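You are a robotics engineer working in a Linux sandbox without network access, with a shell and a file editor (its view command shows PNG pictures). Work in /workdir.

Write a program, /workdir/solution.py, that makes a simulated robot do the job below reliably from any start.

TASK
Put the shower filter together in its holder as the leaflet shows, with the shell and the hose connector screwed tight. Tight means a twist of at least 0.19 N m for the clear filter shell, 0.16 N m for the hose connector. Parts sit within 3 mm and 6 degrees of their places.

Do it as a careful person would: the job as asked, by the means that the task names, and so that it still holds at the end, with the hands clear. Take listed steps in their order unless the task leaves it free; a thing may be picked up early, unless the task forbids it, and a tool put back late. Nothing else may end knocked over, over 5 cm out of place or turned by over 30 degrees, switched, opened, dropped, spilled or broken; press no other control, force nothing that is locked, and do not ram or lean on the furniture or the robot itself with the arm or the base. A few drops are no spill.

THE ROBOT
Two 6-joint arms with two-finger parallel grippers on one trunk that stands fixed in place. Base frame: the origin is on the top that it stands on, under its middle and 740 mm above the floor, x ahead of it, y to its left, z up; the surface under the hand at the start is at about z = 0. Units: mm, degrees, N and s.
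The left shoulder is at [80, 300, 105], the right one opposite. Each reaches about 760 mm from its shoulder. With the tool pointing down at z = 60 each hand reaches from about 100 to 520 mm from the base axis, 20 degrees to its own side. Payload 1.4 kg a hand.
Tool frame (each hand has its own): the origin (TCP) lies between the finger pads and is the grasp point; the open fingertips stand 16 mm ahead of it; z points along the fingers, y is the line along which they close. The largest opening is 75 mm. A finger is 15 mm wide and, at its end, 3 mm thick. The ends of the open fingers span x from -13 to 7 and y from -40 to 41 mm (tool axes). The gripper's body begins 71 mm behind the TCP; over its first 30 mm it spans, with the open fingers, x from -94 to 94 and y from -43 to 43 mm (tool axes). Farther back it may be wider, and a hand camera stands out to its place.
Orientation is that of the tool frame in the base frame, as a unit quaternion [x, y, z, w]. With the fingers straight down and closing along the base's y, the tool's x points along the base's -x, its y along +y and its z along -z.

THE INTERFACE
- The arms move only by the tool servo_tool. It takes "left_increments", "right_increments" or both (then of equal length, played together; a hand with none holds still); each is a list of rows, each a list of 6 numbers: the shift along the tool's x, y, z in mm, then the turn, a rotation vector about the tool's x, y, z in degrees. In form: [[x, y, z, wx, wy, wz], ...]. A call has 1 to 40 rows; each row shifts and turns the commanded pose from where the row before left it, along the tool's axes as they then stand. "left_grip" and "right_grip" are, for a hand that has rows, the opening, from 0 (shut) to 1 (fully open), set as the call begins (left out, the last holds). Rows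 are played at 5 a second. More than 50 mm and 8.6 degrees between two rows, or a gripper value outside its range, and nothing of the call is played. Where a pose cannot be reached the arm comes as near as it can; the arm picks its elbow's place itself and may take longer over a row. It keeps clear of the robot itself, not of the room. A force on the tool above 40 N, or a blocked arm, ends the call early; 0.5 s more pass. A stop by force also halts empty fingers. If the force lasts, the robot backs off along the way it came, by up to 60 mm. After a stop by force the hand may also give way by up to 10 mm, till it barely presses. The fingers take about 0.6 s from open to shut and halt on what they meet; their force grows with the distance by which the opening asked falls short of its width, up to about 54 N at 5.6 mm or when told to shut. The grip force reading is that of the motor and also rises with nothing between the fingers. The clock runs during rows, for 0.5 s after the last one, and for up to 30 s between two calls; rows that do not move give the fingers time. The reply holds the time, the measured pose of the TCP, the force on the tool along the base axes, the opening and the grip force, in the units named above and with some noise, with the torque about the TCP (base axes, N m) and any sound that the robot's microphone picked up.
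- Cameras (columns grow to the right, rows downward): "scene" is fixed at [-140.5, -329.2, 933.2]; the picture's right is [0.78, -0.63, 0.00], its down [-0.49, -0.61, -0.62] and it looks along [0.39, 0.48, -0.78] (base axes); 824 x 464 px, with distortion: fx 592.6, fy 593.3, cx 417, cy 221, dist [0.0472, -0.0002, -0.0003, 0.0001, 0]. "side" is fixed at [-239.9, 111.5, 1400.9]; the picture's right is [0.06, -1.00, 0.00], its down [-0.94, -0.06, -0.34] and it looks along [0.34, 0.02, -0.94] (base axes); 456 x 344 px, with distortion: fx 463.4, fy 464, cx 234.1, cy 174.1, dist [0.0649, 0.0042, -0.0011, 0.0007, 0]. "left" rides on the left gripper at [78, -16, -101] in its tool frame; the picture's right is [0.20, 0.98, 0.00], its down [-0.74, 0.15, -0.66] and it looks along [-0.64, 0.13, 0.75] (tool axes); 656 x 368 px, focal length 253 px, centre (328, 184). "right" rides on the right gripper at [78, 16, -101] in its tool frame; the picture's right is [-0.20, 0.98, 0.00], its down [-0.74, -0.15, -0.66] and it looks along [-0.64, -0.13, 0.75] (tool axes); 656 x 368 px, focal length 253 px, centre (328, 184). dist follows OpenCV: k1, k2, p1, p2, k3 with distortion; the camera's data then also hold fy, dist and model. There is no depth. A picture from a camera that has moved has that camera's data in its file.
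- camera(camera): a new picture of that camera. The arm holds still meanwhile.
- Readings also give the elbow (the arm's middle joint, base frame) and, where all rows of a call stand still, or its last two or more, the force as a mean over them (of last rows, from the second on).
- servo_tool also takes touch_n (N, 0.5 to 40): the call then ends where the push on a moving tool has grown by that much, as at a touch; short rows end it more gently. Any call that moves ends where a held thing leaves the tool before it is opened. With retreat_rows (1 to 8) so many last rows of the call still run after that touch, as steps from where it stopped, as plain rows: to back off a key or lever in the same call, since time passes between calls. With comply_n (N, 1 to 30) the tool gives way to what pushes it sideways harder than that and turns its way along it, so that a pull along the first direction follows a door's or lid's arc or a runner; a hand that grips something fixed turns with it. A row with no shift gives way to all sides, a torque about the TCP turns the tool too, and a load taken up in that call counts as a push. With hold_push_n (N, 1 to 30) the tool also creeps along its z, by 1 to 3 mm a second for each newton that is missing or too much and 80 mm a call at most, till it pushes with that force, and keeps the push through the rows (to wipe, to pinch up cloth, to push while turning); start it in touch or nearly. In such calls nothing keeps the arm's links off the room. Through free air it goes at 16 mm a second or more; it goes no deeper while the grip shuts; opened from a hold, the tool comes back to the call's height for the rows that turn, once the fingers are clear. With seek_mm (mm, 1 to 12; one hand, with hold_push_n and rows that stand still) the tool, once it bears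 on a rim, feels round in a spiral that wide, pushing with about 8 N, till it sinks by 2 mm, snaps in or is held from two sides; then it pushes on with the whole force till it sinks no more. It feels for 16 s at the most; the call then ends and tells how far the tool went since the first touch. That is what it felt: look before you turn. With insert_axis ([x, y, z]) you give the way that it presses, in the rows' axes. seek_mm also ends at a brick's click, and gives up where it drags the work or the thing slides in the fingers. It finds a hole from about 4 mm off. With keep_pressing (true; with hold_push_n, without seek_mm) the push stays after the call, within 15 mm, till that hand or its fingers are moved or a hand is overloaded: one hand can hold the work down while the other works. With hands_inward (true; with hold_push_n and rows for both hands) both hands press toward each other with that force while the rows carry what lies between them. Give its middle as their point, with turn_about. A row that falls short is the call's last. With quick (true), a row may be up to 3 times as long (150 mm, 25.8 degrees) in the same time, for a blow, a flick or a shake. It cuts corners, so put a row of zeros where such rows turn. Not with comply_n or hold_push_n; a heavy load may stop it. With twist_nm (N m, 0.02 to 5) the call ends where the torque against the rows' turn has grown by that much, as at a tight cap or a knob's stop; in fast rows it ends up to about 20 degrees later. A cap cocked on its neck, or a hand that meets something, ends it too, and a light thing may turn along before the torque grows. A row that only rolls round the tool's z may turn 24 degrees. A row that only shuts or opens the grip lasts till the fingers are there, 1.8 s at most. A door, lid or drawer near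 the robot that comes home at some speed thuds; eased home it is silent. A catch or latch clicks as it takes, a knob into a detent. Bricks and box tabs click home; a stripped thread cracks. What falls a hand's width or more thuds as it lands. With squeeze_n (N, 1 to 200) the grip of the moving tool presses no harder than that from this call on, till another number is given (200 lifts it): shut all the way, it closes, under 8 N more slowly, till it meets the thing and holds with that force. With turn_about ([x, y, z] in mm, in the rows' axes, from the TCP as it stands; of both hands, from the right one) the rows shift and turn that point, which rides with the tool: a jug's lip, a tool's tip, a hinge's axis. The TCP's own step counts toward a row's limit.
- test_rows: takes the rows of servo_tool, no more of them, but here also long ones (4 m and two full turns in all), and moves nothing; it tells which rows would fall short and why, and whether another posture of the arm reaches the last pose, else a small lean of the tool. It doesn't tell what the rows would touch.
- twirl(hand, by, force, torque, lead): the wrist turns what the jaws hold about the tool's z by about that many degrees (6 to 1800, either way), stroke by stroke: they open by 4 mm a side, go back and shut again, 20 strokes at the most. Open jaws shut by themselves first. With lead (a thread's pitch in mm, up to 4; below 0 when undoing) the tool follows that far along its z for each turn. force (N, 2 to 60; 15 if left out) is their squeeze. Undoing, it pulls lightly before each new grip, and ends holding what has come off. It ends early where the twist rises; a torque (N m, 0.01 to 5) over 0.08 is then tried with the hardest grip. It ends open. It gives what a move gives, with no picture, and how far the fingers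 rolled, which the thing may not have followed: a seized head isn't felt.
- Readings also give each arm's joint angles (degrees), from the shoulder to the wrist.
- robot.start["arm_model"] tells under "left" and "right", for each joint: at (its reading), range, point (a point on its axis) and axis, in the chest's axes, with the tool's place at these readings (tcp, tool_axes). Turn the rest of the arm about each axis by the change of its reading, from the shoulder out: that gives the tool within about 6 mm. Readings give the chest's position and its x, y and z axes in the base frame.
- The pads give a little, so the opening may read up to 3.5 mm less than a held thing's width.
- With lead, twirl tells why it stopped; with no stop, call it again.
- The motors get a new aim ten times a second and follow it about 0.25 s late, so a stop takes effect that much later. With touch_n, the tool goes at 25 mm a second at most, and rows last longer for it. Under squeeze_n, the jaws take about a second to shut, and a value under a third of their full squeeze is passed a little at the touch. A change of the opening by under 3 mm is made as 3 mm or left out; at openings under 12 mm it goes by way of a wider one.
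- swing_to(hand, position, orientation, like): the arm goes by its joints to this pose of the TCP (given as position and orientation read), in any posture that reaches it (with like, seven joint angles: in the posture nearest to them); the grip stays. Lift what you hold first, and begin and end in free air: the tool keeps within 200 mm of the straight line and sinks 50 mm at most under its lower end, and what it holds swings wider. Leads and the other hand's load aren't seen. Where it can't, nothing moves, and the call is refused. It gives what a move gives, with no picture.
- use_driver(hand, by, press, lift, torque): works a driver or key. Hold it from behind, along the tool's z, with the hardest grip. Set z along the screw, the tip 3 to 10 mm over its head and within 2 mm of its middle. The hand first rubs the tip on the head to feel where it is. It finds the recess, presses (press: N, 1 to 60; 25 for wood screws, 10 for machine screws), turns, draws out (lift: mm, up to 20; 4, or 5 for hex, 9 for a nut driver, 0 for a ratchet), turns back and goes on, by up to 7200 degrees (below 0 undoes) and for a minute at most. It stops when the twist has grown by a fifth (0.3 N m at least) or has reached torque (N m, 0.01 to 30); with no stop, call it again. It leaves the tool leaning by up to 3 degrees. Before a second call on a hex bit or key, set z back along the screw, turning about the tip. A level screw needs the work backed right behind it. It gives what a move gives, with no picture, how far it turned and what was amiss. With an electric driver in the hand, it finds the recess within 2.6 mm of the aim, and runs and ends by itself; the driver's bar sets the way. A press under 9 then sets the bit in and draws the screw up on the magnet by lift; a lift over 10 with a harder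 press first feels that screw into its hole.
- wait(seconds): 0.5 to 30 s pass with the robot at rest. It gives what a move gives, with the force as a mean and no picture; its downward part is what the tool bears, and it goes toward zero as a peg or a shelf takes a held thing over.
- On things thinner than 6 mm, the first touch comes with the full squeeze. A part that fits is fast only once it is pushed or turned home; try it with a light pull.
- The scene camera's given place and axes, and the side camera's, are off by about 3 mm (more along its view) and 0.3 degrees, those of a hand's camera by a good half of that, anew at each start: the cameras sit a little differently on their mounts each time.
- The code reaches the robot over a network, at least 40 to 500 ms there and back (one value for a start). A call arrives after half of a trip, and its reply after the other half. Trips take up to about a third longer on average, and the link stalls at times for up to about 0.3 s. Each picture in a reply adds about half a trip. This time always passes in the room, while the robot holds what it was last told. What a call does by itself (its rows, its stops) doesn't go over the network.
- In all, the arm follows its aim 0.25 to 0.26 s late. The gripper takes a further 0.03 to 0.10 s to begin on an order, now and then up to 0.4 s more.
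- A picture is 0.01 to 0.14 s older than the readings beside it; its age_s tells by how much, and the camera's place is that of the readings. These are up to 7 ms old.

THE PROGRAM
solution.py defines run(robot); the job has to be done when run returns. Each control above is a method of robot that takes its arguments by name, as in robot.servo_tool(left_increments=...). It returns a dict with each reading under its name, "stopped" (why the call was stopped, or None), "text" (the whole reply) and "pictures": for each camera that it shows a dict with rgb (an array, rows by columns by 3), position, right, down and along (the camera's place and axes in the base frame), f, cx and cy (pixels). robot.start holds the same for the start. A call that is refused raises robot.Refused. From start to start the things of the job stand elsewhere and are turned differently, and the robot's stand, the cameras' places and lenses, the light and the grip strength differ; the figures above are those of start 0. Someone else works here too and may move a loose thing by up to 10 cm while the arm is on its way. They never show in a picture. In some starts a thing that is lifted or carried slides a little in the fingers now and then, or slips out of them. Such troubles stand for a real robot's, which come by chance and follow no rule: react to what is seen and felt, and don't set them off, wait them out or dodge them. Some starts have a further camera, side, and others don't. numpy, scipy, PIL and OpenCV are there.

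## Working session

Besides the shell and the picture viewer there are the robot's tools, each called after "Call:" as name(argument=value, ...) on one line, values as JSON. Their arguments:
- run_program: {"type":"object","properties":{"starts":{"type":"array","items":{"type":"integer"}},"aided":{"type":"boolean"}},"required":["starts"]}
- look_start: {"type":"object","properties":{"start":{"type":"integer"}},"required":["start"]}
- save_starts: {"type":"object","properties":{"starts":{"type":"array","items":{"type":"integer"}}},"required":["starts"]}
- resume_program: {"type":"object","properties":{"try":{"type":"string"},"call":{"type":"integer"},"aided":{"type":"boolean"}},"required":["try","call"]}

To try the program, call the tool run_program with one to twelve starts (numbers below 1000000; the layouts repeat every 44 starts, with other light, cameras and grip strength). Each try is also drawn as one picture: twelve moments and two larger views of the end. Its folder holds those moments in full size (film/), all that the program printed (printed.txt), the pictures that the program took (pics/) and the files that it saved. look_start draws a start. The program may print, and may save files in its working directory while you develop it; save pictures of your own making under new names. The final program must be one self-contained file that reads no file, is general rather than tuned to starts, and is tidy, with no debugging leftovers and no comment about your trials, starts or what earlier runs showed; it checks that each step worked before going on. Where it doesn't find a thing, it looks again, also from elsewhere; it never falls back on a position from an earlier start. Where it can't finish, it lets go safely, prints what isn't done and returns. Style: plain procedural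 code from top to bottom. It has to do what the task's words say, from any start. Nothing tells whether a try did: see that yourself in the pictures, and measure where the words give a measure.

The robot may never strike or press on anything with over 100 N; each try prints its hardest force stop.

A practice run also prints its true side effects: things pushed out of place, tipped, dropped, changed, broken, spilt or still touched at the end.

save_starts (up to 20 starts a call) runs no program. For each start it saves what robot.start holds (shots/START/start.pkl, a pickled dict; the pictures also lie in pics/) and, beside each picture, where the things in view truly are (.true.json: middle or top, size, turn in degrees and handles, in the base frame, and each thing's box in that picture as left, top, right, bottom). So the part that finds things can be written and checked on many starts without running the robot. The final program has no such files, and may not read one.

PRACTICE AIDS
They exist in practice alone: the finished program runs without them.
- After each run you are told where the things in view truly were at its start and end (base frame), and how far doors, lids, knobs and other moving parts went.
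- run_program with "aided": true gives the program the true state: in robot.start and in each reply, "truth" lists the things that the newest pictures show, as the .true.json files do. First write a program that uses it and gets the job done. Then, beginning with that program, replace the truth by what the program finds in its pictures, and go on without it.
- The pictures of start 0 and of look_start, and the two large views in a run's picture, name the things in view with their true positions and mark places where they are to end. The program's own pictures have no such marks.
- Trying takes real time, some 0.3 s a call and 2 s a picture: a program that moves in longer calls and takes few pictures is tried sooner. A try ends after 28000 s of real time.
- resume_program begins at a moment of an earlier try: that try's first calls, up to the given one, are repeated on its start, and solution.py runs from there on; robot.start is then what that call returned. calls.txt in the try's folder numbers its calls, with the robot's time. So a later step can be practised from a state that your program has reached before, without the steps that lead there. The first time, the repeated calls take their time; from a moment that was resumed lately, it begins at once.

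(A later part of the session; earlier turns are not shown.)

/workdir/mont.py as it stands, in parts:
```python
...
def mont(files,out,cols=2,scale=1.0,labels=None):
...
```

Call:
run_program(starts=[500035,500036,500037,500038,500039,500040,500041,500042,500043,500044,500045,500046], aided=false)

```text
start 500035: the program ran to its end; ended at 1233 s after 499 calls; force stops 0; side effects: none; picture: runs/041_start500035/film.png
truly, at the start (base frame, mm): filter strainer middle [168.0, 40.0, 14.0], turned 46.0 degrees; carbon core middle [461.0, 283.0, 38.0], turned -155.0 degrees; pleated sleeve middle [182.0, -215.0, 38.0], turned -66.0 degrees; clear filter shell middle [328.0, 167.0, 29.0], turned 100.0 degrees; hose connector middle [178.0, -123.0, 18.0], turned 13.0 degrees; leaflet middle [627.0, 80.0, 133.0], turned -84.0 degrees
truly, at the end (base frame, mm): filter strainer middle [302.0, 40.0, 64.0], turned 97.0 degrees; carbon core middle [302.0, 40.0, 93.0], turned 155.0 degrees; pleated sleeve middle [302.0, 40.0, 93.0], turned -55.0 degrees; clear filter shell middle [302.0, 40.0, 101.0], turned 116.0 degrees; hose connector middle [302.0, 40.0, 158.0], turned 59.0 degrees
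The filter is together and screwed tight.

start 500036: the program ran to its end; ended at 1131 s after 394 calls; force stops 0; side effects: none; picture: runs/041_start500036/film.png
truly, at the start (base frame, mm): filter strainer middle [190.0, -96.0, 14.0], turned 149.0 degrees; carbon core middle [308.0, -149.0, 38.0], turned 74.0 degrees; pleated sleeve middle [385.0, 34.0, 38.0], turned 91.0 degrees; clear filter shell middle [325.0, 161.0, 29.0], turned -165.0 degrees; hose connector middle [386.0, -199.0, 18.0], turned -47.0 degrees; leaflet middle [600.0, -77.0, 133.0], turned -81.0 degrees
truly, at the end (base frame, mm): filter strainer middle [302.0, -9.0, 64.0], turned 90.0 degrees; carbon core middle [301.0, -10.0, 93.0], turned 94.0 degrees; pleated sleeve middle [302.0, -11.0, 93.0], turned 99.0 degrees; clear filter shell middle [302.0, -10.0, 101.0], turned -122.0 degrees; hose connector middle [302.0, -10.0, 158.0], turned -4.0 degrees
The filter is together and screwed tight.

start 500037: the program ran to its end; ended at 1017 s after 407 calls; force stops 0; side effects: none; picture: runs/041_start500037/film.png
truly, at the start (base frame, mm): filter strainer middle [130.0, 119.0, 14.0], turned 127.0 degrees; carbon core middle [231.0, 26.0, 38.0], turned 152.0 degrees; pleated sleeve middle [255.0, 166.0, 38.0], turned -124.0 degrees; clear filter shell middle [341.0, 276.0, 29.0], turned 31.0 degrees; hose connector middle [131.0, -143.0, 18.0], turned 78.0 degrees; leaflet middle [604.0, 174.0, 133.0], turned -91.0 degrees
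truly, at the end (base frame, mm): filter strainer middle [301.0, 40.0, 64.0], turned 67.0 degrees; carbon core middle [302.0, 40.0, 93.0], turned -174.0 degrees; pleated sleeve middle [303.0, 39.0, 93.0], turned -144.0 degrees; clear filter shell middle [302.0, 40.0, 101.0], turned 61.0 degrees; hose connector middle [302.0, 40.0, 158.0], turned 156.0 degrees
The filter is together and screwed tight.

start 500038: the program ran to its end; ended at 1022 s after 388 calls; force stops 0; side effects: none; picture: runs/041_start500038/film.png
truly, at the start (base frame, mm): filter strainer middle [203.0, -232.0, 14.0], turned -28.0 degrees; carbon core middle [333.0, 180.0, 38.0], turned 69.0 degrees; pleated sleeve middle [342.0, -332.0, 38.0], turned -29.0 degrees; clear filter shell middle [189.0, 159.0, 29.0], turned 81.0 degrees; hose connector middle [371.0, -181.0, 18.0], turned 78.0 degrees; leaflet middle [619.0, -119.0, 133.0], turned -95.0 degrees
truly, at the end (base frame, mm): filter strainer middle [302.0, -60.0, 64.0], turned 13.0 degrees; carbon core middle [302.0, -59.0, 93.0], turned 22.0 degrees; pleated sleeve middle [303.0, -59.0, 93.0], turned 22.0 degrees; clear filter shell middle [302.0, -60.0, 101.0], turned -115.0 degrees; hose connector middle [302.0, -60.0, 158.0], turned 127.0 degrees
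The filter is together and screwed tight.

start 500039: the program ran to its end; ended at 1118 s after 427 calls; force stops 0; side effects: none; picture: runs/041_start500039/film.png
truly, at the start (base frame, mm): filter strainer middle [228.0, 220.0, 14.0], turned -47.0 degrees; carbon core middle [378.0, 231.0, 38.0], turned -8.0 degrees; pleated sleeve middle [378.0, 58.0, 38.0], turned 70.0 degrees; clear filter shell middle [197.0, 41.0, 29.0], turned 136.0 degrees; hose connector middle [379.0, -95.0, 18.0], turned -166.0 degrees; leaflet middle [605.0, 161.0, 133.0], turned -88.0 degrees
truly, at the end (base frame, mm): filter strainer middle [302.0, 89.0, 64.0], turned -58.0 degrees; carbon core middle [302.0, 90.0, 93.0], turned -40.0 degrees; pleated sleeve middle [302.0, 89.0, 93.0], turned 21.0 degrees; clear filter shell middle [302.0, 90.0, 101.0], turned 11.0 degrees; hose connector middle [302.0, 90.0, 158.0], turned -124.0 degrees
The filter is together and screwed tight.

start 500040: the program ran to its end; ended at 940 s after 386 calls; force stops 0; side effects: none; picture: runs/041_start500040/film.png
truly, at the start (base frame, mm): filter strainer middle [227.0, -42.0, 14.0], turned -125.0 degrees; carbon core middle [315.0, 74.0, 38.0], turned 162.0 degrees; pleated sleeve middle [172.0, 87.0, 38.0], turned -178.0 degrees; clear filter shell middle [300.0, 245.0, 29.0], turned 176.0 degrees; hose connector middle [318.0, 2.0, 18.0], turned -109.0 degrees; leaflet middle [499.0, 85.0, 133.0], turned -100.0 degrees
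truly, at the end (base frame, mm): filter strainer middle [251.0, 90.0, 64.0], turned -67.0 degrees; carbon core middle [252.0, 89.0, 93.0], turned 160.0 degrees; pleated sleeve middle [252.0, 88.0, 93.0], turned 141.0 degrees; clear filter shell middle [252.0, 90.0, 101.0], turned 151.0 degrees; hose connector middle [252.0, 90.0, 158.0], turned -111.0 degrees
The filter is together and screwed tight.

start 500041: the program ran to its end; ended at 1120 s after 468 calls; force stops 0; side effects: none; picture: runs/041_start500041/film.png
truly, at the start (base frame, mm): filter strainer middle [217.0, 81.0, 14.0], turned -86.0 degrees; carbon core middle [329.0, 44.0, 38.0], turned -167.0 degrees; pleated sleeve middle [164.0, -93.0, 38.0], turned -69.0 degrees; clear filter shell middle [333.0, 261.0, 29.0], turned 165.0 degrees; hose connector middle [262.0, -216.0, 18.0], turned 120.0 degrees; leaflet middle [564.0, 28.0, 133.0], turned -95.0 degrees
truly, at the end (base frame, mm): filter strainer middle [303.0, 140.0, 64.0], turned -65.0 degrees; carbon core middle [303.0, 140.0, 93.0], turned -142.0 degrees; pleated sleeve middle [304.0, 141.0, 93.0], turned -22.0 degrees; clear filter shell middle [302.0, 140.0, 101.0], turned 138.0 degrees; hose connector middle [302.0, 140.0, 158.0], turned 124.0 degrees
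The filter is together and screwed tight.

start 500042: the program ran to its end; ended at 1002 s after 445 calls; force stops 0; side effects: none; picture: runs/041_start500042/film.png
truly, at the start (base frame, mm): filter strainer middle [159.0, -85.0, 14.0], turned -107.0 degrees; carbon core middle [316.0, 249.0, 38.0], turned -128.0 degrees; pleated sleeve middle [239.0, -201.0, 38.0], turned -158.0 degrees; clear filter shell middle [297.0, 157.0, 29.0], turned -119.0 degrees; hose connector middle [320.0, -264.0, 18.0], turned -131.0 degrees; leaflet middle [635.0, 38.0, 133.0], turned -97.0 degrees
truly, at the end (base frame, mm): filter strainer middle [302.0, -10.0, 64.0], turned -90.0 degrees; carbon core middle [303.0, -10.0, 93.0], turned -171.0 degrees; pleated sleeve middle [303.0, -11.0, 93.0], turned -117.0 degrees; clear filter shell middle [302.0, -10.0, 101.0], turned 137.0 degrees; hose connector middle [302.0, -10.0, 158.0], turned -58.0 degrees
The filter is together and screwed tight.

start 500043: the program ran to its end; ended at 1354 s after 527 calls; force stops 0; side effects: none; picture: runs/041_start500043/film.png
truly, at the start (base frame, mm): filter strainer middle [251.0, -180.0, 14.0], turned 50.0 degrees; carbon core middle [233.0, 183.0, 38.0], turned -113.0 degrees; pleated sleeve middle [250.0, -48.0, 38.0], turned 142.0 degrees; clear filter shell middle [432.0, 32.0, 29.0], turned -19.0 degrees; hose connector middle [396.0, -88.0, 18.0], turned -139.0 degrees; leaflet middle [627.0, 107.0, 133.0], turned -83.0 degrees
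truly, at the end (base frame, mm): filter strainer middle [301.0, 40.0, 64.0], turned 68.0 degrees; carbon core middle [301.0, 40.0, 93.0], turned 84.0 degrees; pleated sleeve middle [302.0, 40.0, 93.0], turned 162.0 degrees; clear filter shell middle [302.0, 40.0, 101.0], turned -29.0 degrees; hose connector middle [302.0, 40.0, 158.0], turned -88.0 degrees
Trouble: stopped in row 10 (left hand): the held thing left the tool; the commanded pose is now the measured one
Trouble: stopped in row 7 (left hand): the held thing left the tool; the commanded pose is now the measured one
The filter is together and screwed tight.

start 500044: the program ran to its end; ended at 941 s after 382 calls; force stops 0; side effects: none; picture: runs/041_start500044/film.png
truly, at the start (base frame, mm): filter strainer middle [380.0, -255.0, 14.0], turned 13.0 degrees; carbon core middle [218.0, 87.0, 38.0], turned 0.0 degrees; pleated sleeve middle [340.0, -127.0, 38.0], turned 124.0 degrees; clear filter shell middle [412.0, 43.0, 29.0], turned -2.0 degrees; hose connector middle [226.0, -23.0, 18.0], turned 120.0 degrees; leaflet middle [594.0, -4.0, 133.0], turned -90.0 degrees
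truly, at the end (base frame, mm): filter strainer middle [302.0, 91.0, 64.0], turned 67.0 degrees; carbon core middle [301.0, 92.0, 93.0], turned -3.0 degrees; pleated sleeve middle [302.0, 92.0, 93.0], turned 146.0 degrees; clear filter shell middle [302.0, 90.0, 101.0], turned -141.0 degrees; hose connector middle [302.0, 90.0, 158.0], turned 163.0 degrees
The filter is together and screwed tight.

start 500045: the program ran to its end; ended at 1032 s after 436 calls; force stops 0; side effects: none; picture: runs/041_start500045/film.png
truly, at the start (base frame, mm): filter strainer middle [416.0, -187.0, 14.0], turned -102.0 degrees; carbon core middle [341.0, 207.0, 38.0], turned -18.0 degrees; pleated sleeve middle [289.0, -50.0, 38.0], turned -122.0 degrees; clear filter shell middle [190.0, 194.0, 29.0], turned 34.0 degrees; hose connector middle [222.0, -46.0, 18.0], turned 131.0 degrees; leaflet middle [609.0, 83.0, 133.0], turned -78.0 degrees
truly, at the end (base frame, mm): filter strainer middle [301.0, 90.0, 64.0], turned -64.0 degrees; carbon core middle [301.0, 90.0, 93.0], turned -29.0 degrees; pleated sleeve middle [302.0, 89.0, 93.0], turned -89.0 degrees; clear filter shell middle [302.0, 90.0, 101.0], turned 81.0 degrees; hose connector middle [302.0, 90.0, 158.0], turned 174.0 degrees
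The filter is together and screwed tight.

start 500046: the program ran to its end; ended at 958 s after 399 calls; force stops 0; side effects: none; picture: runs/041_start500046/film.png
truly, at the start (base frame, mm): filter strainer middle [332.0, -13.0, 14.0], turned 106.0 degrees; carbon core middle [141.0, 51.0, 38.0], turned 69.0 degrees; pleated sleeve middle [209.0, -191.0, 38.0], turned -43.0 degrees; clear filter shell middle [277.0, 270.0, 29.0], turned 138.0 degrees; hose connector middle [202.0, -86.0, 18.0], turned -101.0 degrees; leaflet middle [551.0, 42.0, 133.0], turned -97.0 degrees
truly, at the end (base frame, mm): carbon core middle [253.0, 90.0, 93.0], turned 93.0 degrees; pleated sleeve middle [253.0, 90.0, 93.0], turned -20.0 degrees; clear filter shell middle [252.0, 90.0, 101.0], turned 136.0 degrees; hose connector middle [252.0, 90.0, 158.0], turned -49.0 degrees
Trouble: stopped in row 6 (left hand): the held thing left the tool; the commanded pose is now the measured one
The filter is together and screwed tight.
```

View /workdir/runs/041_start500046/film.png

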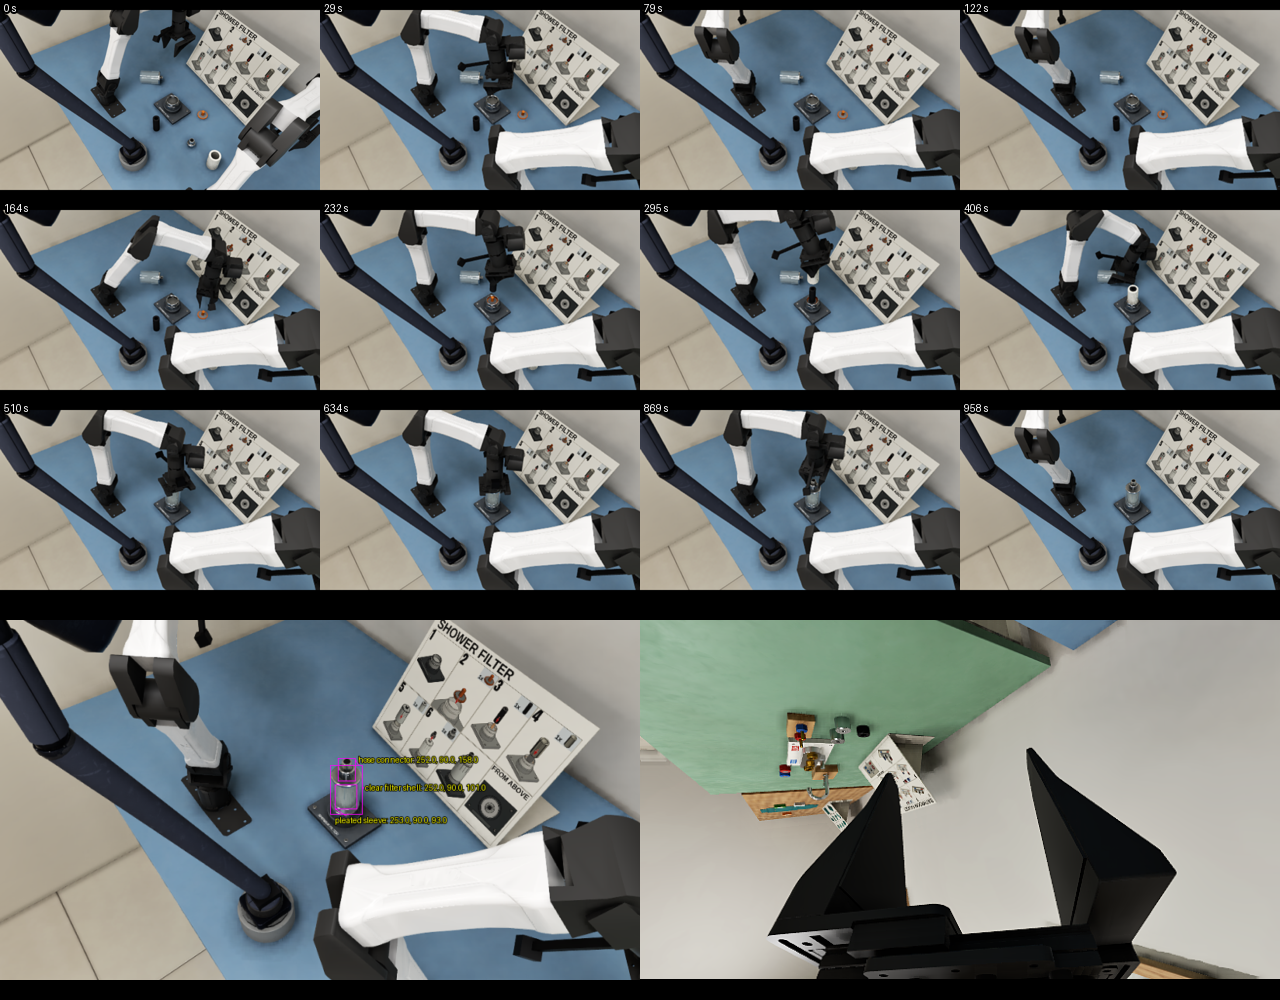

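View /workdir/runs/041_start500043/film.png

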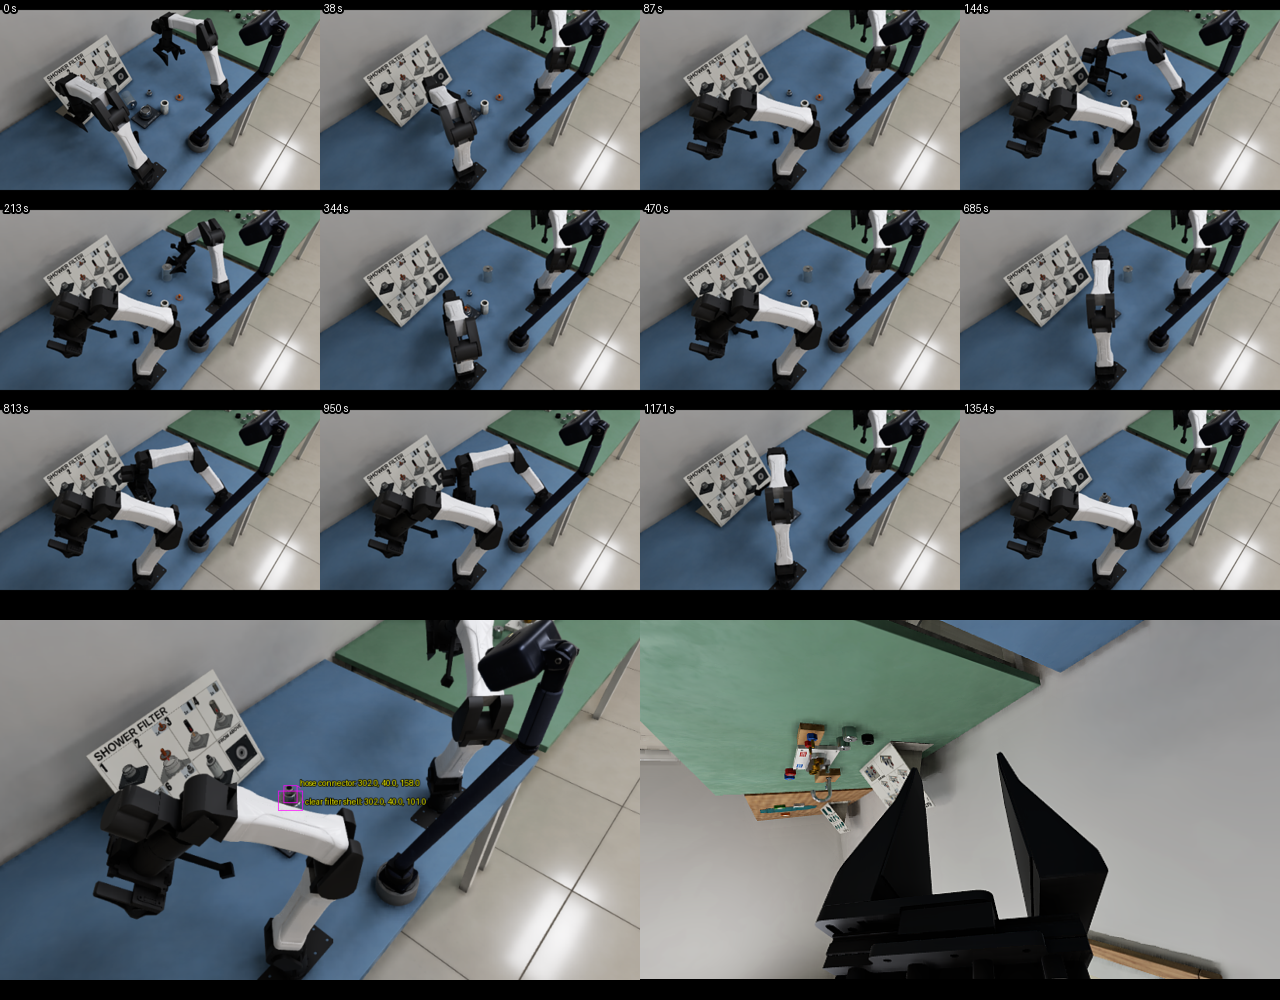

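```bash
cd /workdir; ls runs/041_start500046; ls runs/041_start500046/pics | grep png | tr '\n' ' '; echo; ls runs/041_start500043/pics | grep png | tr '\n' ' '; grep -v "servo_tool$\|camera$" runs/041_start500046/calls.txt runs/041_start500043/calls.txt | head -20
```

```text
calls.txt
film
film.png
pics
printed.txt
solution.py
000_left.png 000_right.png 000_scene.png 000_side.png 004_scene.png 005_side.png 008_left.png 010_left.png 013_left.png 015_left.png 020_right.png 022_right.png 025_right.png 027_right.png 032_left.png 037_right.png 041_left.png 044_left.png 049_right.png 051_right.png 054_right.png 056_right.png 060_left.png 065_left.png 070_left.png 073_left.png 076_left.png 084_left.png 087_left.png 094_left.png 096_left.png 099_left.png 102_left.png 106_left.png 109_left.png 113_left.png 115_left.png 124_left.png 127_left.png 131_left.png 138_left.png 144_left.png 147_left.png 157_left.png 166_left.png 172_left.png 174_left.png 176_left.png 183_left.png 185_left.png 187_left.png 190_left.png 194_left.png 199_left.png 201_scene.png 202_side.png 204_left.png 207_left.png 210_left.png 217_left.png 220_left.png 227_left.png 230_left.png 233_left.png 237_left.png 240_left.png 244_left.png 249_left.png 258_left.png 337_left.png 339_left.png 341_left.png 344_left.png 349_left.png 352_left.png 359_left.png 363_left.png 365_left.png 369_left.png 378_left.png 445_left.png 
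000_left.png 000_right.png 000_scene.png 000_side.png 004_scene.png 005_side.png 008_left.png 011_left.png 014_left.png 017_left.png 022_right.png 025_right.png 028_right.png 030_right.png 036_left.png 041_right.png 046_left.png 049_left.png 053_right.png 056_right.png 058_right.png 061_right.png 071_right.png 080_right.png 085_right.png 089_right.png 096_right.png 099_right.png 102_right.png 108_right.png 111_right.png 122_right.png 132_right.png 135_right.png 143_right.png 147_left.png 149_left.png 153_left.png 161_left.png 167_left.png 169_scene.png 170_side.png 172_left.png 175_left.png 179_left.png 184_left.png 188_left.png 194_left.png 198_left.png 202_left.png 205_left.png 210_left.png 213_scene.png 214_side.png 216_left.png 220_left.png 226_left.png 231_left.png 234_left.png 242_left.png 245_left.png 252_left.png 257_left.png 259_left.png 263_left.png 272_left.png 276_left.png 279_left.png 285_left.png 292_left.png 294_left.png 297_left.png 302_left.png 307_left.png 309_left.png 311_left.png 314_left.png 320_left.png 326_left.png 330_right.png 334_right.png 337_right.png 345_right.png 347_right.png 351_right.png 358_right.png 366_right.png 471_right.png 473_right.png 478_right.png 482_right.png 493_right.png 495_right.png 503_right.png 515_left.png 583_left.png runs/041_start500046/calls.txt:166 374.3 s swing_to
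runs/041_start500046/calls.txt:229 512.6 s swing_to
runs/041_start500046/calls.txt:279 648.9 s swing_to
runs/041_start500046/calls.txt:380 919.8 s swing_to
runs/041_start500043/calls.txt:131 367.0 s swing_to
runs/041_start500043/calls.txt:171 459.8 s swing_to
runs/041_start500043/calls.txt:283 714.7 s swing_to
runs/041_start500043/calls.txt:337 863.5 s swing_to
runs/041_start500043/calls.txt:376 961.8 s swing_to
runs/041_start500043/calls.txt:405 1010.6 s swing_to
runs/041_start500043/calls.txt:457 1126.6 s swing_to
runs/041_start500043/calls.txt:510 1317.2 s swing_to
```

```bash
cd /workdir && python3 - <<'E'
from env import *
import cv2,glob
a=['041_start500046/pics/%s_left'%n for n in ['099','185','187','190','194','199']]+['041_start500043/pics/%s_left'%n for n in ['149','153','161','175','179','198','202','205','210']]
mont([cv2.resize(cv2.imread('runs/%s.png'%n),(492,276)) for n in a],'v/a.png',3,labels=[n[9:].replace('/pics','') for n in a])
b=[sorted(glob.glob('runs/041_start%d/pics/*.png'%s))[-1] for s in range(500035,500047)]
mont([cv2.resize(cv2.imread(n),(492,276)) for n in b],'v/b.png',3,labels=[n[14:].replace('/pics','') for n in b])
E
```

```text
(no output)
```

View /workdir/v/a.png

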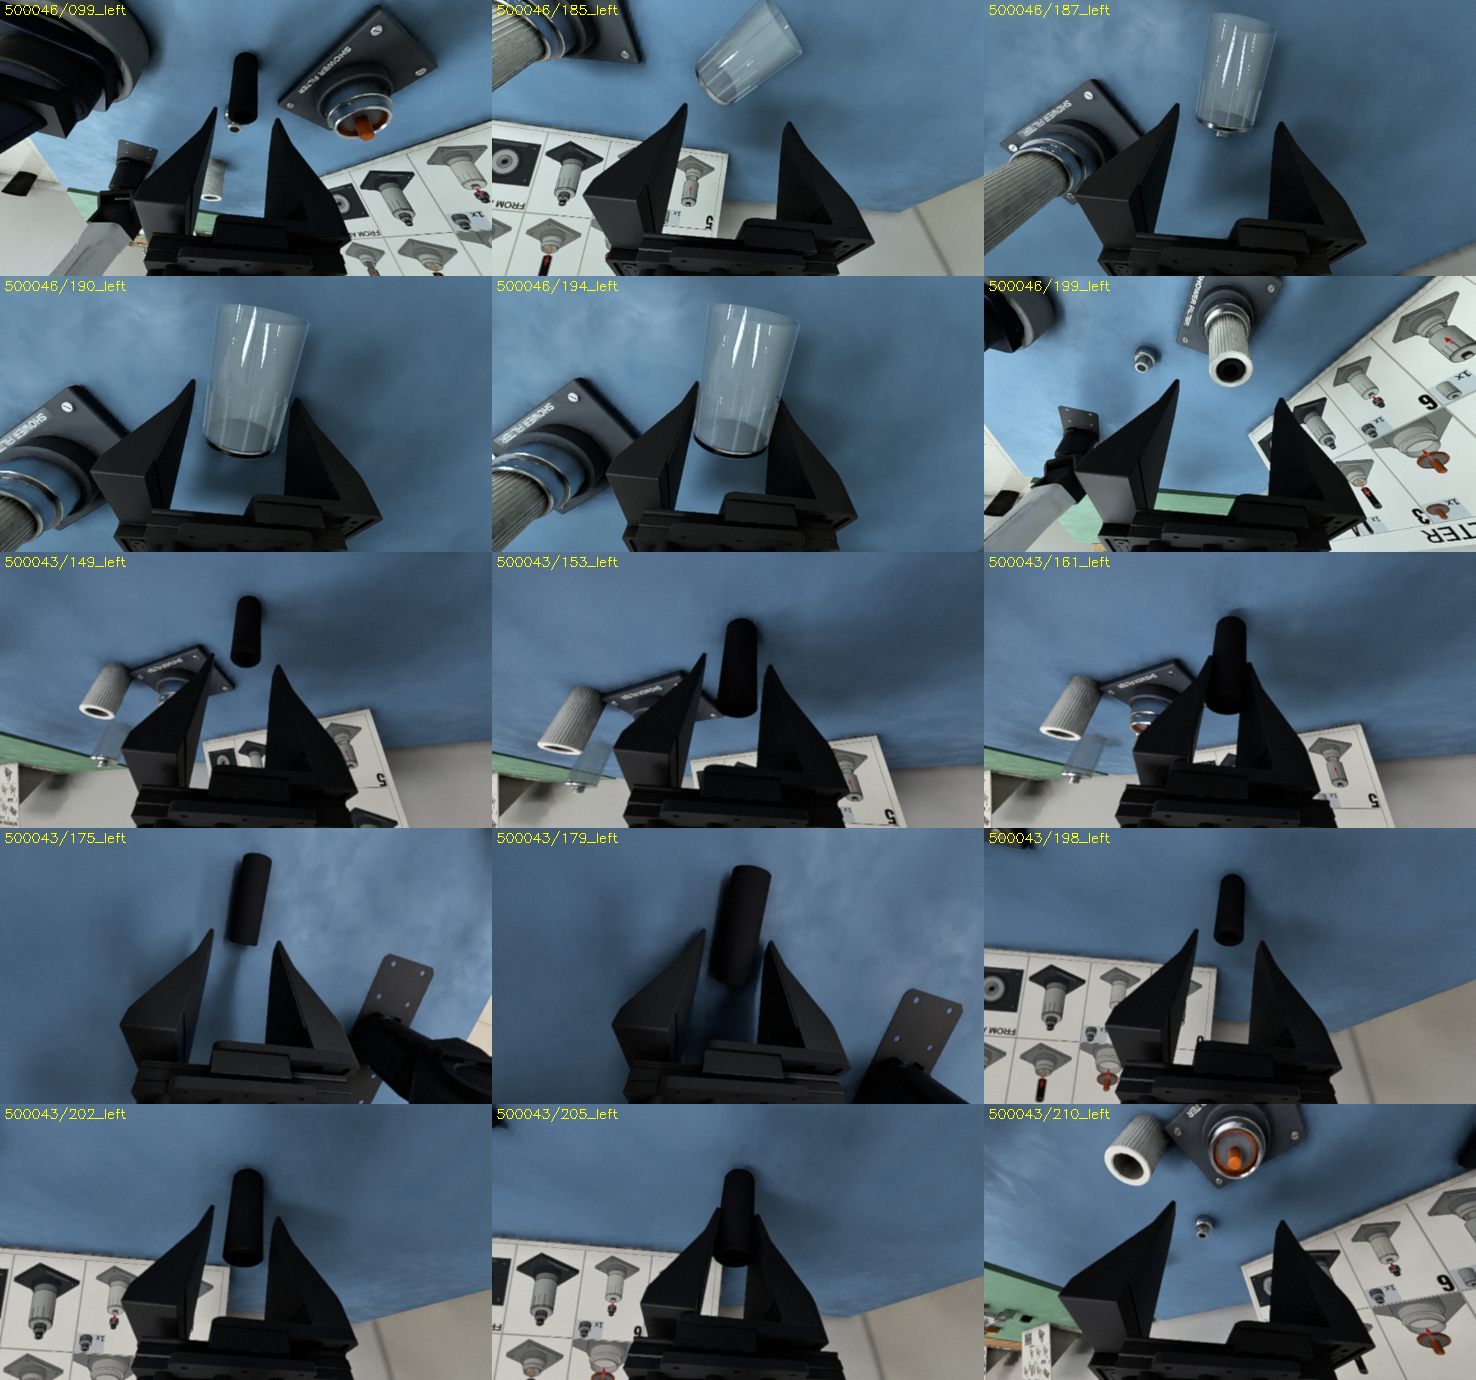

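View /workdir/v/b.png

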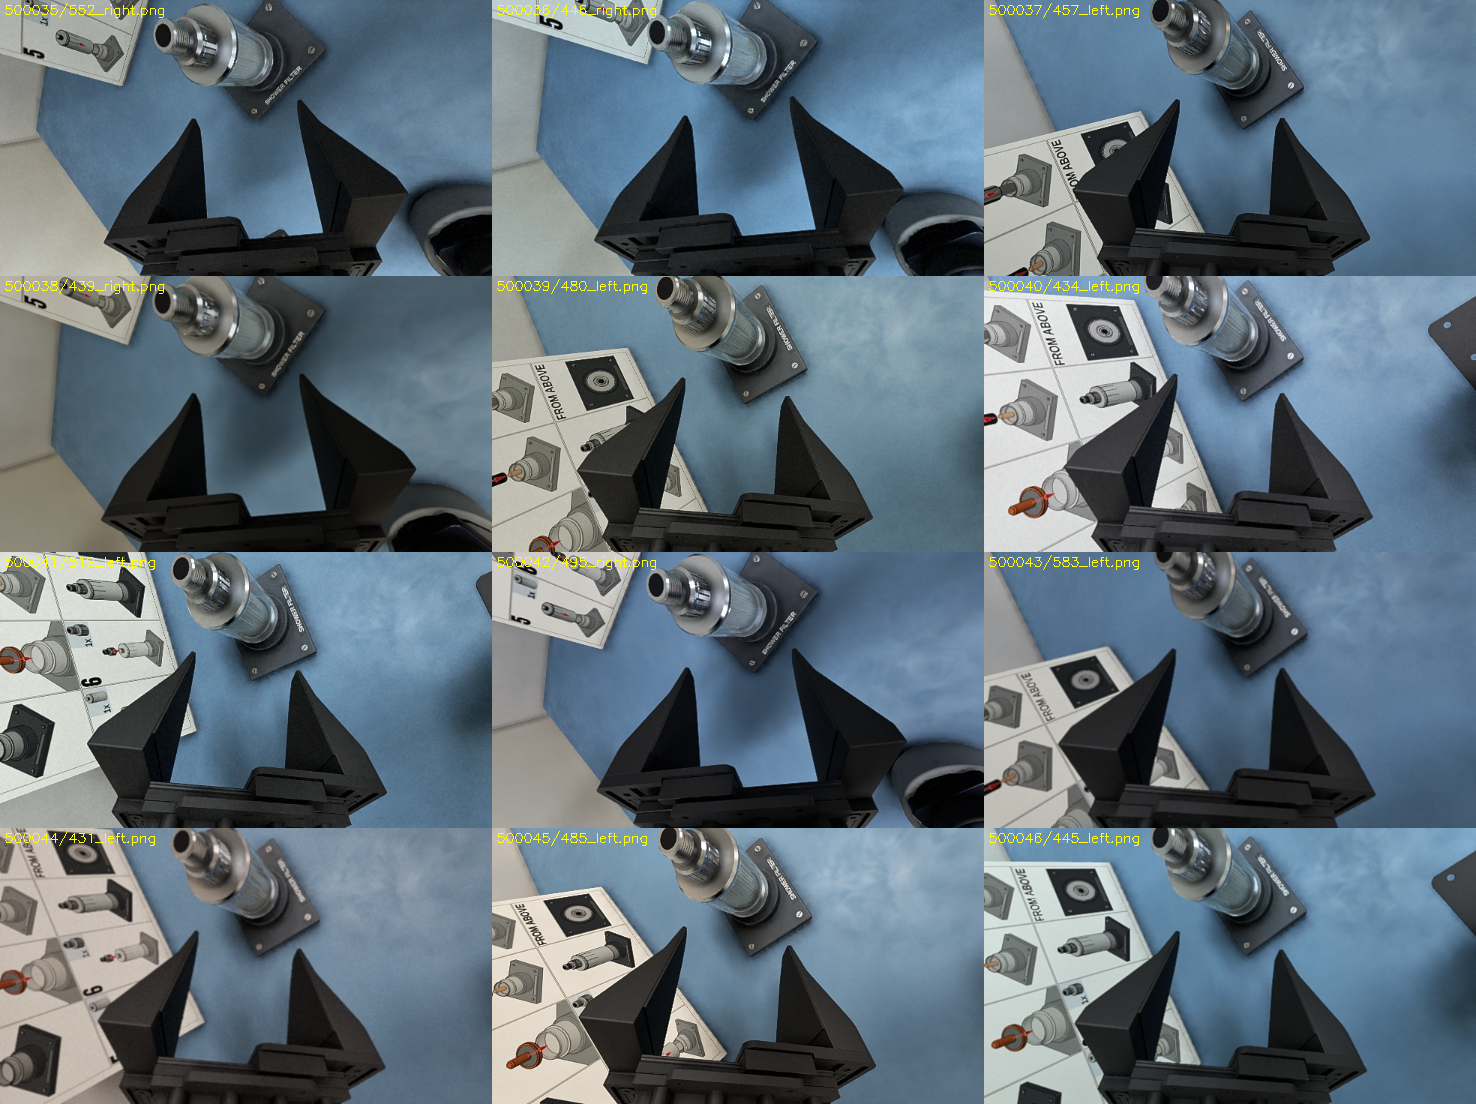

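```bash
cd /workdir && cp solution.py solution_041.py && rm -rf lib_041 && cp -r lib lib_041 && md5sum solution.py runs/041_start500035/solution.py
```

```text
35ce2aa41405d34b66a920ad69cdb66b  solution.py
35ce2aa41405d34b66a920ad69cdb66b  runs/041_start500035/solution.py
```

Call:
run_program(starts=[500047,500048,500049,500050,500051,500052,500053,500054,500055,500056,500057,500058], aided=false)

```text
start 500047: the program ran to its end; ended at 1065 s after 371 calls; force stops 0; side effects: none; picture: runs/042_start500047/film.png
truly, at the start (base frame, mm): filter strainer middle [262.0, -277.0, 14.0], turned -180.0 degrees; carbon core middle [249.0, 1.0, 38.0], turned -55.0 degrees; pleated sleeve middle [106.0, -58.0, 38.0], turned -154.0 degrees; clear filter shell middle [232.0, 202.0, 29.0], turned -164.0 degrees; hose connector middle [265.0, -71.0, 18.0], turned 174.0 degrees; leaflet middle [488.0, 63.0, 133.0], turned -108.0 degrees
truly, at the end (base frame, mm): filter strainer middle [252.0, 90.0, 64.0], turned -115.0 degrees; carbon core middle [253.0, 90.0, 93.0], turned -38.0 degrees; pleated sleeve middle [252.0, 90.0, 93.0], turned -124.0 degrees; clear filter shell middle [252.0, 90.0, 101.0], turned 140.0 degrees; hose connector middle [252.0, 90.0, 158.0], turned -148.0 degrees
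The filter is together and screwed tight.

start 500048: the program ran to its end; ended at 1064 s after 421 calls; force stops 0; side effects: none; picture: runs/042_start500048/film.png
truly, at the start (base frame, mm): filter strainer middle [226.0, 148.0, 14.0], turned -165.0 degrees; carbon core middle [267.0, -106.0, 38.0], turned 97.0 degrees; pleated sleeve middle [397.0, 41.0, 38.0], turned -71.0 degrees; clear filter shell middle [398.0, -133.0, 29.0], turned 176.0 degrees; hose connector middle [190.0, -144.0, 18.0], turned -37.0 degrees; leaflet middle [635.0, 58.0, 133.0], turned -89.0 degrees
truly, at the end (base frame, mm): filter strainer middle [302.0, 39.0, 64.0], turned 161.0 degrees; carbon core middle [302.0, 40.0, 93.0], turned 97.0 degrees; pleated sleeve middle [302.0, 40.0, 93.0], turned -36.0 degrees; clear filter shell middle [302.0, 40.0, 101.0], turned -108.0 degrees; hose connector middle [302.0, 40.0, 158.0], turned 21.0 degrees
The filter is together and screwed tight.

start 500049: the program ran to its end; ended at 953 s after 360 calls; force stops 0; side effects: none; picture: runs/042_start500049/film.png
truly, at the start (base frame, mm): filter strainer middle [379.0, 116.0, 14.0], turned -74.0 degrees; carbon core middle [196.0, 162.0, 38.0], turned -162.0 degrees; pleated sleeve middle [211.0, 23.0, 38.0], turned 115.0 degrees; clear filter shell middle [328.0, 237.0, 29.0], turned 94.0 degrees; hose connector middle [189.0, -55.0, 18.0], turned 48.0 degrees; leaflet middle [620.0, 71.0, 133.0], turned -94.0 degrees
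truly, at the end (base frame, mm): filter strainer middle [303.0, 140.0, 64.0], turned -90.0 degrees; carbon core middle [302.0, 140.0, 93.0], turned -154.0 degrees; pleated sleeve middle [303.0, 140.0, 93.0], turned 145.0 degrees; clear filter shell middle [302.0, 140.0, 101.0], turned 134.0 degrees; hose connector middle [302.0, 140.0, 158.0], turned 100.0 degrees
The filter is together and screwed tight.

start 500050: the program ran to its end; ended at 1208 s after 440 calls; force stops 0; side effects: none; picture: runs/042_start500050/film.png
truly, at the start (base frame, mm): filter strainer middle [351.0, 33.0, 14.0], turned -34.0 degrees; carbon core middle [239.0, 119.0, 38.0], turned 13.0 degrees; pleated sleeve middle [311.0, -132.0, 38.0], turned 94.0 degrees; clear filter shell middle [217.0, 321.0, 29.0], turned 96.0 degrees; hose connector middle [125.0, -109.0, 18.0], turned -84.0 degrees; leaflet middle [517.0, 12.0, 133.0], turned -88.0 degrees
truly, at the end (base frame, mm): carbon core middle [302.0, 141.0, 93.0], turned -20.0 degrees; pleated sleeve middle [302.0, 141.0, 93.0], turned 129.0 degrees; clear filter shell middle [302.0, 140.0, 101.0], turned 27.0 degrees; hose connector middle [302.0, 140.0, 158.0], turned -14.0 degrees
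Trouble: stopped in row 6 (right hand): the arm was blocked; the commanded pose is now the measured one
Trouble: stopped in row 6 (right hand): the held thing left the tool; the commanded pose is now the measured one
Trouble: stopped in row 6 (right hand): the arm was blocked; the commanded pose is now the measured one
The filter is together and screwed tight.

start 500051: the program ran to its end; ended at 1044 s after 411 calls; force stops 0; side effects: none; picture: runs/042_start500051/film.png
truly, at the start (base frame, mm): filter strainer middle [231.0, -6.0, 14.0], turned -73.0 degrees; carbon core middle [168.0, 73.0, 38.0], turned -116.0 degrees; pleated sleeve middle [233.0, -162.0, 38.0], turned 107.0 degrees; clear filter shell middle [335.0, 186.0, 29.0], turned 143.0 degrees; hose connector middle [269.0, -68.0, 18.0], turned 100.0 degrees; leaflet middle [571.0, -6.0, 133.0], turned -81.0 degrees
truly, at the end (base frame, mm): filter strainer middle [253.0, 90.0, 64.0], turned -60.0 degrees; carbon core middle [253.0, 90.0, 93.0], turned -113.0 degrees; pleated sleeve middle [252.0, 91.0, 93.0], turned 127.0 degrees; clear filter shell middle [252.0, 90.0, 101.0], turned 142.0 degrees; hose connector middle [252.0, 90.0, 158.0], turned 142.0 degrees
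The filter is together and screwed tight.

start 500052: the program ran to its end; ended at 1131 s after 481 calls; force stops 0; side effects: none; picture: runs/042_start500052/film.png
truly, at the start (base frame, mm): filter strainer middle [279.0, 3.0, 14.0], turned 116.0 degrees; carbon core middle [393.0, 328.0, 38.0], turned 160.0 degrees; pleated sleeve middle [332.0, -213.0, 38.0], turned 45.0 degrees; clear filter shell middle [12.0, 135.0, 29.0], turned -70.0 degrees; hose connector middle [258.0, -180.0, 18.0], turned 39.0 degrees; leaflet middle [527.0, 72.0, 133.0], turned -86.0 degrees
truly, at the end (base frame, mm): filter strainer middle [253.0, 91.0, 64.0], turned 157.0 degrees; carbon core middle [253.0, 91.0, 93.0], turned 112.0 degrees; pleated sleeve middle [254.0, 91.0, 93.0], turned 86.0 degrees; clear filter shell middle [252.0, 90.0, 101.0], turned 68.0 degrees; hose connector middle [252.0, 90.0, 158.0], turned 87.0 degrees
The filter is together and screwed tight.

start 500053: the program ran to its end; ended at 885 s after 349 calls; force stops 0; side effects: none; picture: runs/042_start500053/film.png
truly, at the start (base frame, mm): filter strainer middle [304.0, 30.0, 14.0], turned 3.0 degrees; carbon core middle [395.0, 190.0, 38.0], turned -178.0 degrees; pleated sleeve middle [287.0, -126.0, 38.0], turned 132.0 degrees; clear filter shell middle [269.0, 322.0, 29.0], turned -122.0 degrees; hose connector middle [209.0, -196.0, 18.0], turned -129.0 degrees; leaflet middle [623.0, 151.0, 133.0], turned -96.0 degrees
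truly, at the end (base frame, mm): filter strainer middle [303.0, 140.0, 64.0], turned 20.0 degrees; carbon core middle [302.0, 140.0, 93.0], turned 154.0 degrees; pleated sleeve middle [302.0, 140.0, 93.0], turned 154.0 degrees; clear filter shell middle [302.0, 140.0, 101.0], turned 156.0 degrees; hose connector middle [302.0, 140.0, 158.0], turned -75.0 degrees
The filter is together and screwed tight.

start 500054: the program ran to its end; ended at 1216 s after 422 calls; force stops 0; side effects: none; picture: runs/042_start500054/film.png
truly, at the start (base frame, mm): filter strainer middle [357.0, -3.0, 14.0], turned 54.0 degrees; carbon core middle [273.0, 179.0, 38.0], turned -121.0 degrees; pleated sleeve middle [391.0, -174.0, 38.0], turned -118.0 degrees; clear filter shell middle [215.0, -25.0, 29.0], turned -81.0 degrees; hose connector middle [290.0, -279.0, 18.0], turned 57.0 degrees; leaflet middle [603.0, -293.0, 133.0], turned -94.0 degrees
truly, at the end (base frame, mm): filter strainer middle [303.0, -160.0, 64.0], turned 41.0 degrees; carbon core middle [303.0, -160.0, 93.0], turned -167.0 degrees; pleated sleeve middle [303.0, -161.0, 93.0], turned -46.0 degrees; clear filter shell middle [302.0, -160.0, 101.0], turned 14.0 degrees; hose connector middle [302.0, -160.0, 158.0], turned 115.0 degrees
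The filter is together and screwed tight.

start 500055: the program ran to its end; ended at 1004 s after 435 calls; force stops 0; side effects: none; picture: runs/042_start500055/film.png
truly, at the start (base frame, mm): filter strainer middle [431.0, 48.0, 14.0], turned -92.0 degrees; carbon core middle [446.0, 116.0, 38.0], turned 123.0 degrees; pleated sleeve middle [278.0, -143.0, 38.0], turned -166.0 degrees; clear filter shell middle [281.0, 355.0, 29.0], turned -136.0 degrees; hose connector middle [341.0, -203.0, 18.0], turned -6.0 degrees; leaflet middle [618.0, 99.0, 133.0], turned -81.0 degrees
truly, at the end (base frame, mm): filter strainer middle [301.0, 90.0, 64.0], turned -90.0 degrees; carbon core middle [301.0, 90.0, 93.0], turned 104.0 degrees; pleated sleeve middle [301.0, 90.0, 93.0], turned -146.0 degrees; clear filter shell middle [302.0, 90.0, 101.0], turned 151.0 degrees; hose connector middle [302.0, 90.0, 158.0], turned 65.0 degrees
The filter is together and screwed tight.

start 500056: the program ran to its end; ended at 1001 s after 396 calls; force stops 0; side effects: none; picture: runs/042_start500056/film.png
truly, at the start (base frame, mm): filter strainer middle [274.0, -83.0, 14.0], turned 57.0 degrees; carbon core middle [320.0, 118.0, 38.0], turned -134.0 degrees; pleated sleeve middle [130.0, -101.0, 38.0], turned 178.0 degrees; clear filter shell middle [367.0, 215.0, 29.0], turned -33.0 degrees; hose connector middle [318.0, -259.0, 18.0], turned 57.0 degrees; leaflet middle [576.0, 128.0, 133.0], turned -97.0 degrees
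truly, at the end (base frame, mm): filter strainer middle [252.0, 40.0, 64.0], turned -23.0 degrees; carbon core middle [252.0, 40.0, 93.0], turned -154.0 degrees; pleated sleeve middle [252.0, 38.0, 93.0], turned -153.0 degrees; clear filter shell middle [252.0, 40.0, 101.0], turned 52.0 degrees; hose connector middle [252.0, 40.0, 158.0], turned 135.0 degrees
The filter is together and screwed tight.

start 500057: the program ran to its end; ended at 1031 s after 415 calls; force stops 0; side effects: none; picture: runs/042_start500057/film.png
truly, at the start (base frame, mm): filter strainer middle [323.0, -157.0, 14.0], turned 77.0 degrees; carbon core middle [336.0, 212.0, 38.0], turned -140.0 degrees; pleated sleeve middle [439.0, -141.0, 38.0], turned 172.0 degrees; clear filter shell middle [393.0, 319.0, 29.0], turned -142.0 degrees; hose connector middle [392.0, 34.0, 18.0], turned -180.0 degrees; leaflet middle [622.0, -44.0, 133.0], turned -97.0 degrees
truly, at the end (base frame, mm): filter strainer middle [303.0, 40.0, 64.0], turned 102.0 degrees; carbon core middle [303.0, 40.0, 93.0], turned -158.0 degrees; pleated sleeve middle [302.0, 39.0, 93.0], turned -158.0 degrees; clear filter shell middle [302.0, 40.0, 101.0], turned 161.0 degrees; hose connector middle [302.0, 40.0, 158.0], turned -163.0 degrees
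The filter is together and screwed tight.

start 500058: the program ran to its end; ended at 1058 s after 422 calls; force stops 0; side effects: none; picture: runs/042_start500058/film.png
truly, at the start (base frame, mm): filter strainer middle [134.0, -202.0, 14.0], turned -162.0 degrees; carbon core middle [275.0, 18.0, 38.0], turned -78.0 degrees; pleated sleeve middle [350.0, -271.0, 38.0], turned -36.0 degrees; clear filter shell middle [190.0, 197.0, 29.0], turned -34.0 degrees; hose connector middle [346.0, -172.0, 18.0], turned -168.0 degrees; leaflet middle [526.0, 39.0, 133.0], turned -98.0 degrees
truly, at the end (base frame, mm): filter strainer middle [302.0, -60.0, 64.0], turned -157.0 degrees; carbon core middle [303.0, -61.0, 93.0], turned -97.0 degrees; pleated sleeve middle [303.0, -61.0, 93.0], turned -15.0 degrees; clear filter shell middle [302.0, -60.0, 101.0], turned 55.0 degrees; hose connector middle [302.0, -60.0, 158.0], turned -124.0 degrees
The filter is together and screwed tight.
```

View /workdir/runs/042_start500050/film.png

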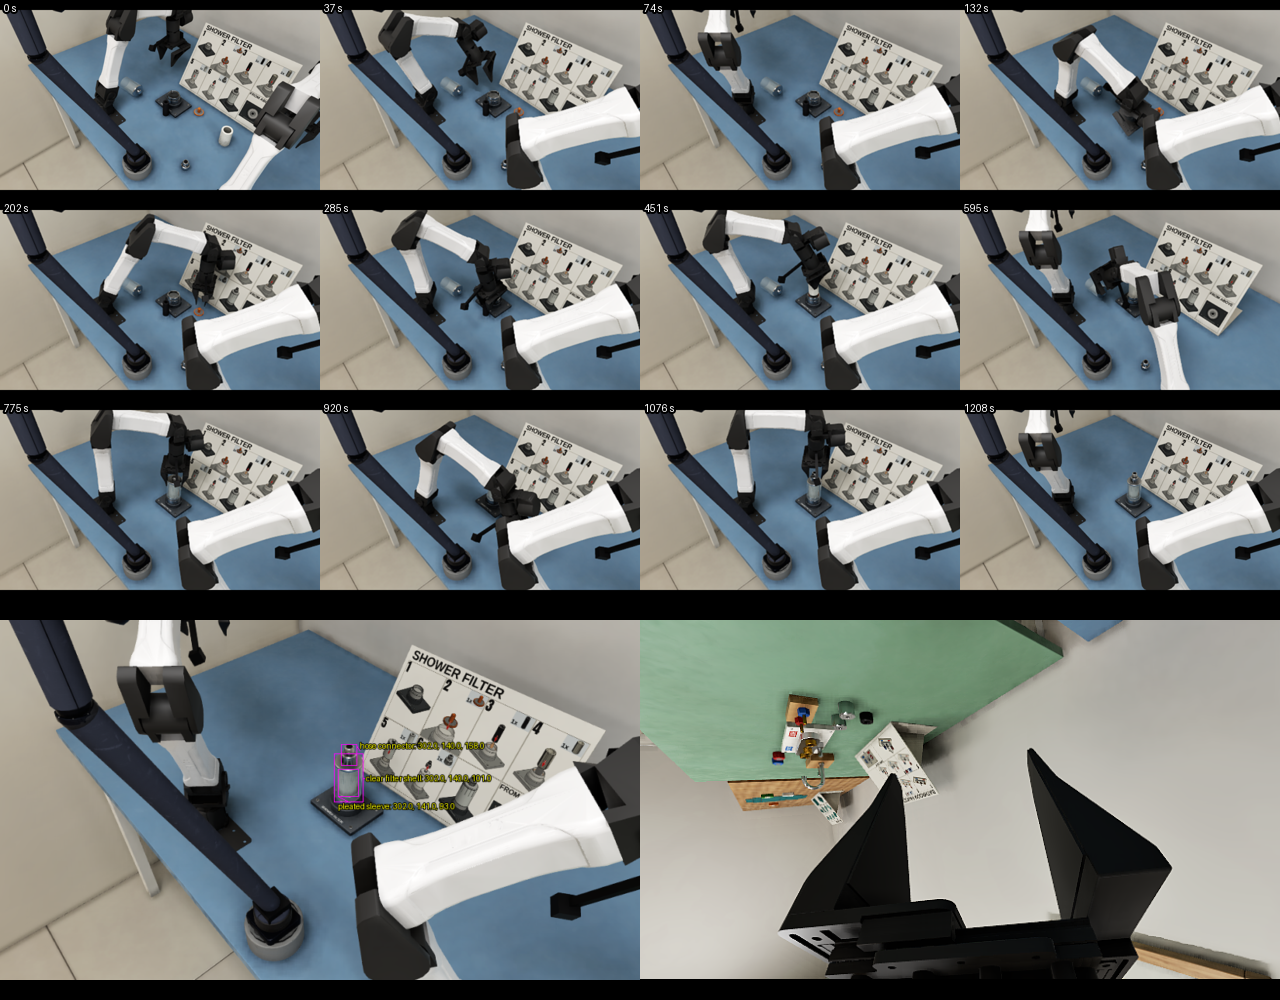

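```bash
cd /workdir && ls runs/042_start500050/pics | grep png | tr '\n' ' '; echo; grep -v "servo_tool$\|camera$" runs/042_start500050/calls.txt; cat runs/042_start500050/printed.txt; grep -l "blocked" runs/*/printed.txt runs/*/log.txt 2>/dev/null
```

```text
000_left.png 000_right.png 000_scene.png 000_side.png 004_scene.png 005_side.png 008_left.png 011_left.png 014_left.png 016_left.png 022_right.png 025_right.png 027_right.png 031_right.png 036_left.png 041_right.png 045_left.png 048_left.png 051_left.png 054_left.png 056_left.png 060_right.png 063_right.png 067_left.png 070_left.png 083_left.png 090_left.png 093_left.png 098_left.png 106_left.png 113_left.png 116_left.png 119_left.png 122_left.png 131_left.png 134_left.png 136_left.png 146_left.png 155_left.png 164_left.png 166_left.png 176_left.png 181_left.png 190_left.png 192_left.png 197_left.png 200_left.png 205_left.png 207_left.png 215_left.png 221_left.png 225_right.png 229_right.png 233_right.png 256_left.png 259_scene.png 260_side.png 262_left.png 264_left.png 272_right.png 277_right.png 294_right.png 303_left.png 305_left.png 308_left.png 311_left.png 316_left.png 319_left.png 322_left.png 327_left.png 329_left.png 332_left.png 341_left.png 392_left.png 395_left.png 397_left.png 402_left.png 407_left.png 409_left.png 412_left.png 421_left.png 494_left.png 
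208 533.6 s swing_to
211 540.1 s swing_to
214 551.8 s swing_to
225 579.6 s swing_to
248 630.9 s swing_to
257 662.4 s swing_to
325 879.3 s swing_to
419 1164.8 s swing_to
Trouble: stopped in row 6 (right hand): the arm was blocked; the commanded pose is now the measured one
Trouble: stopped in row 6 (right hand): the held thing left the tool; the commanded pose is now the measured one
Trouble: stopped in row 6 (right hand): the arm was blocked; the commanded pose is now the measured one
The filter is together and screwed tight.
runs/022_start1/printed.txt
runs/042_start500050/printed.txt
runs/022_start1/log.txt
```

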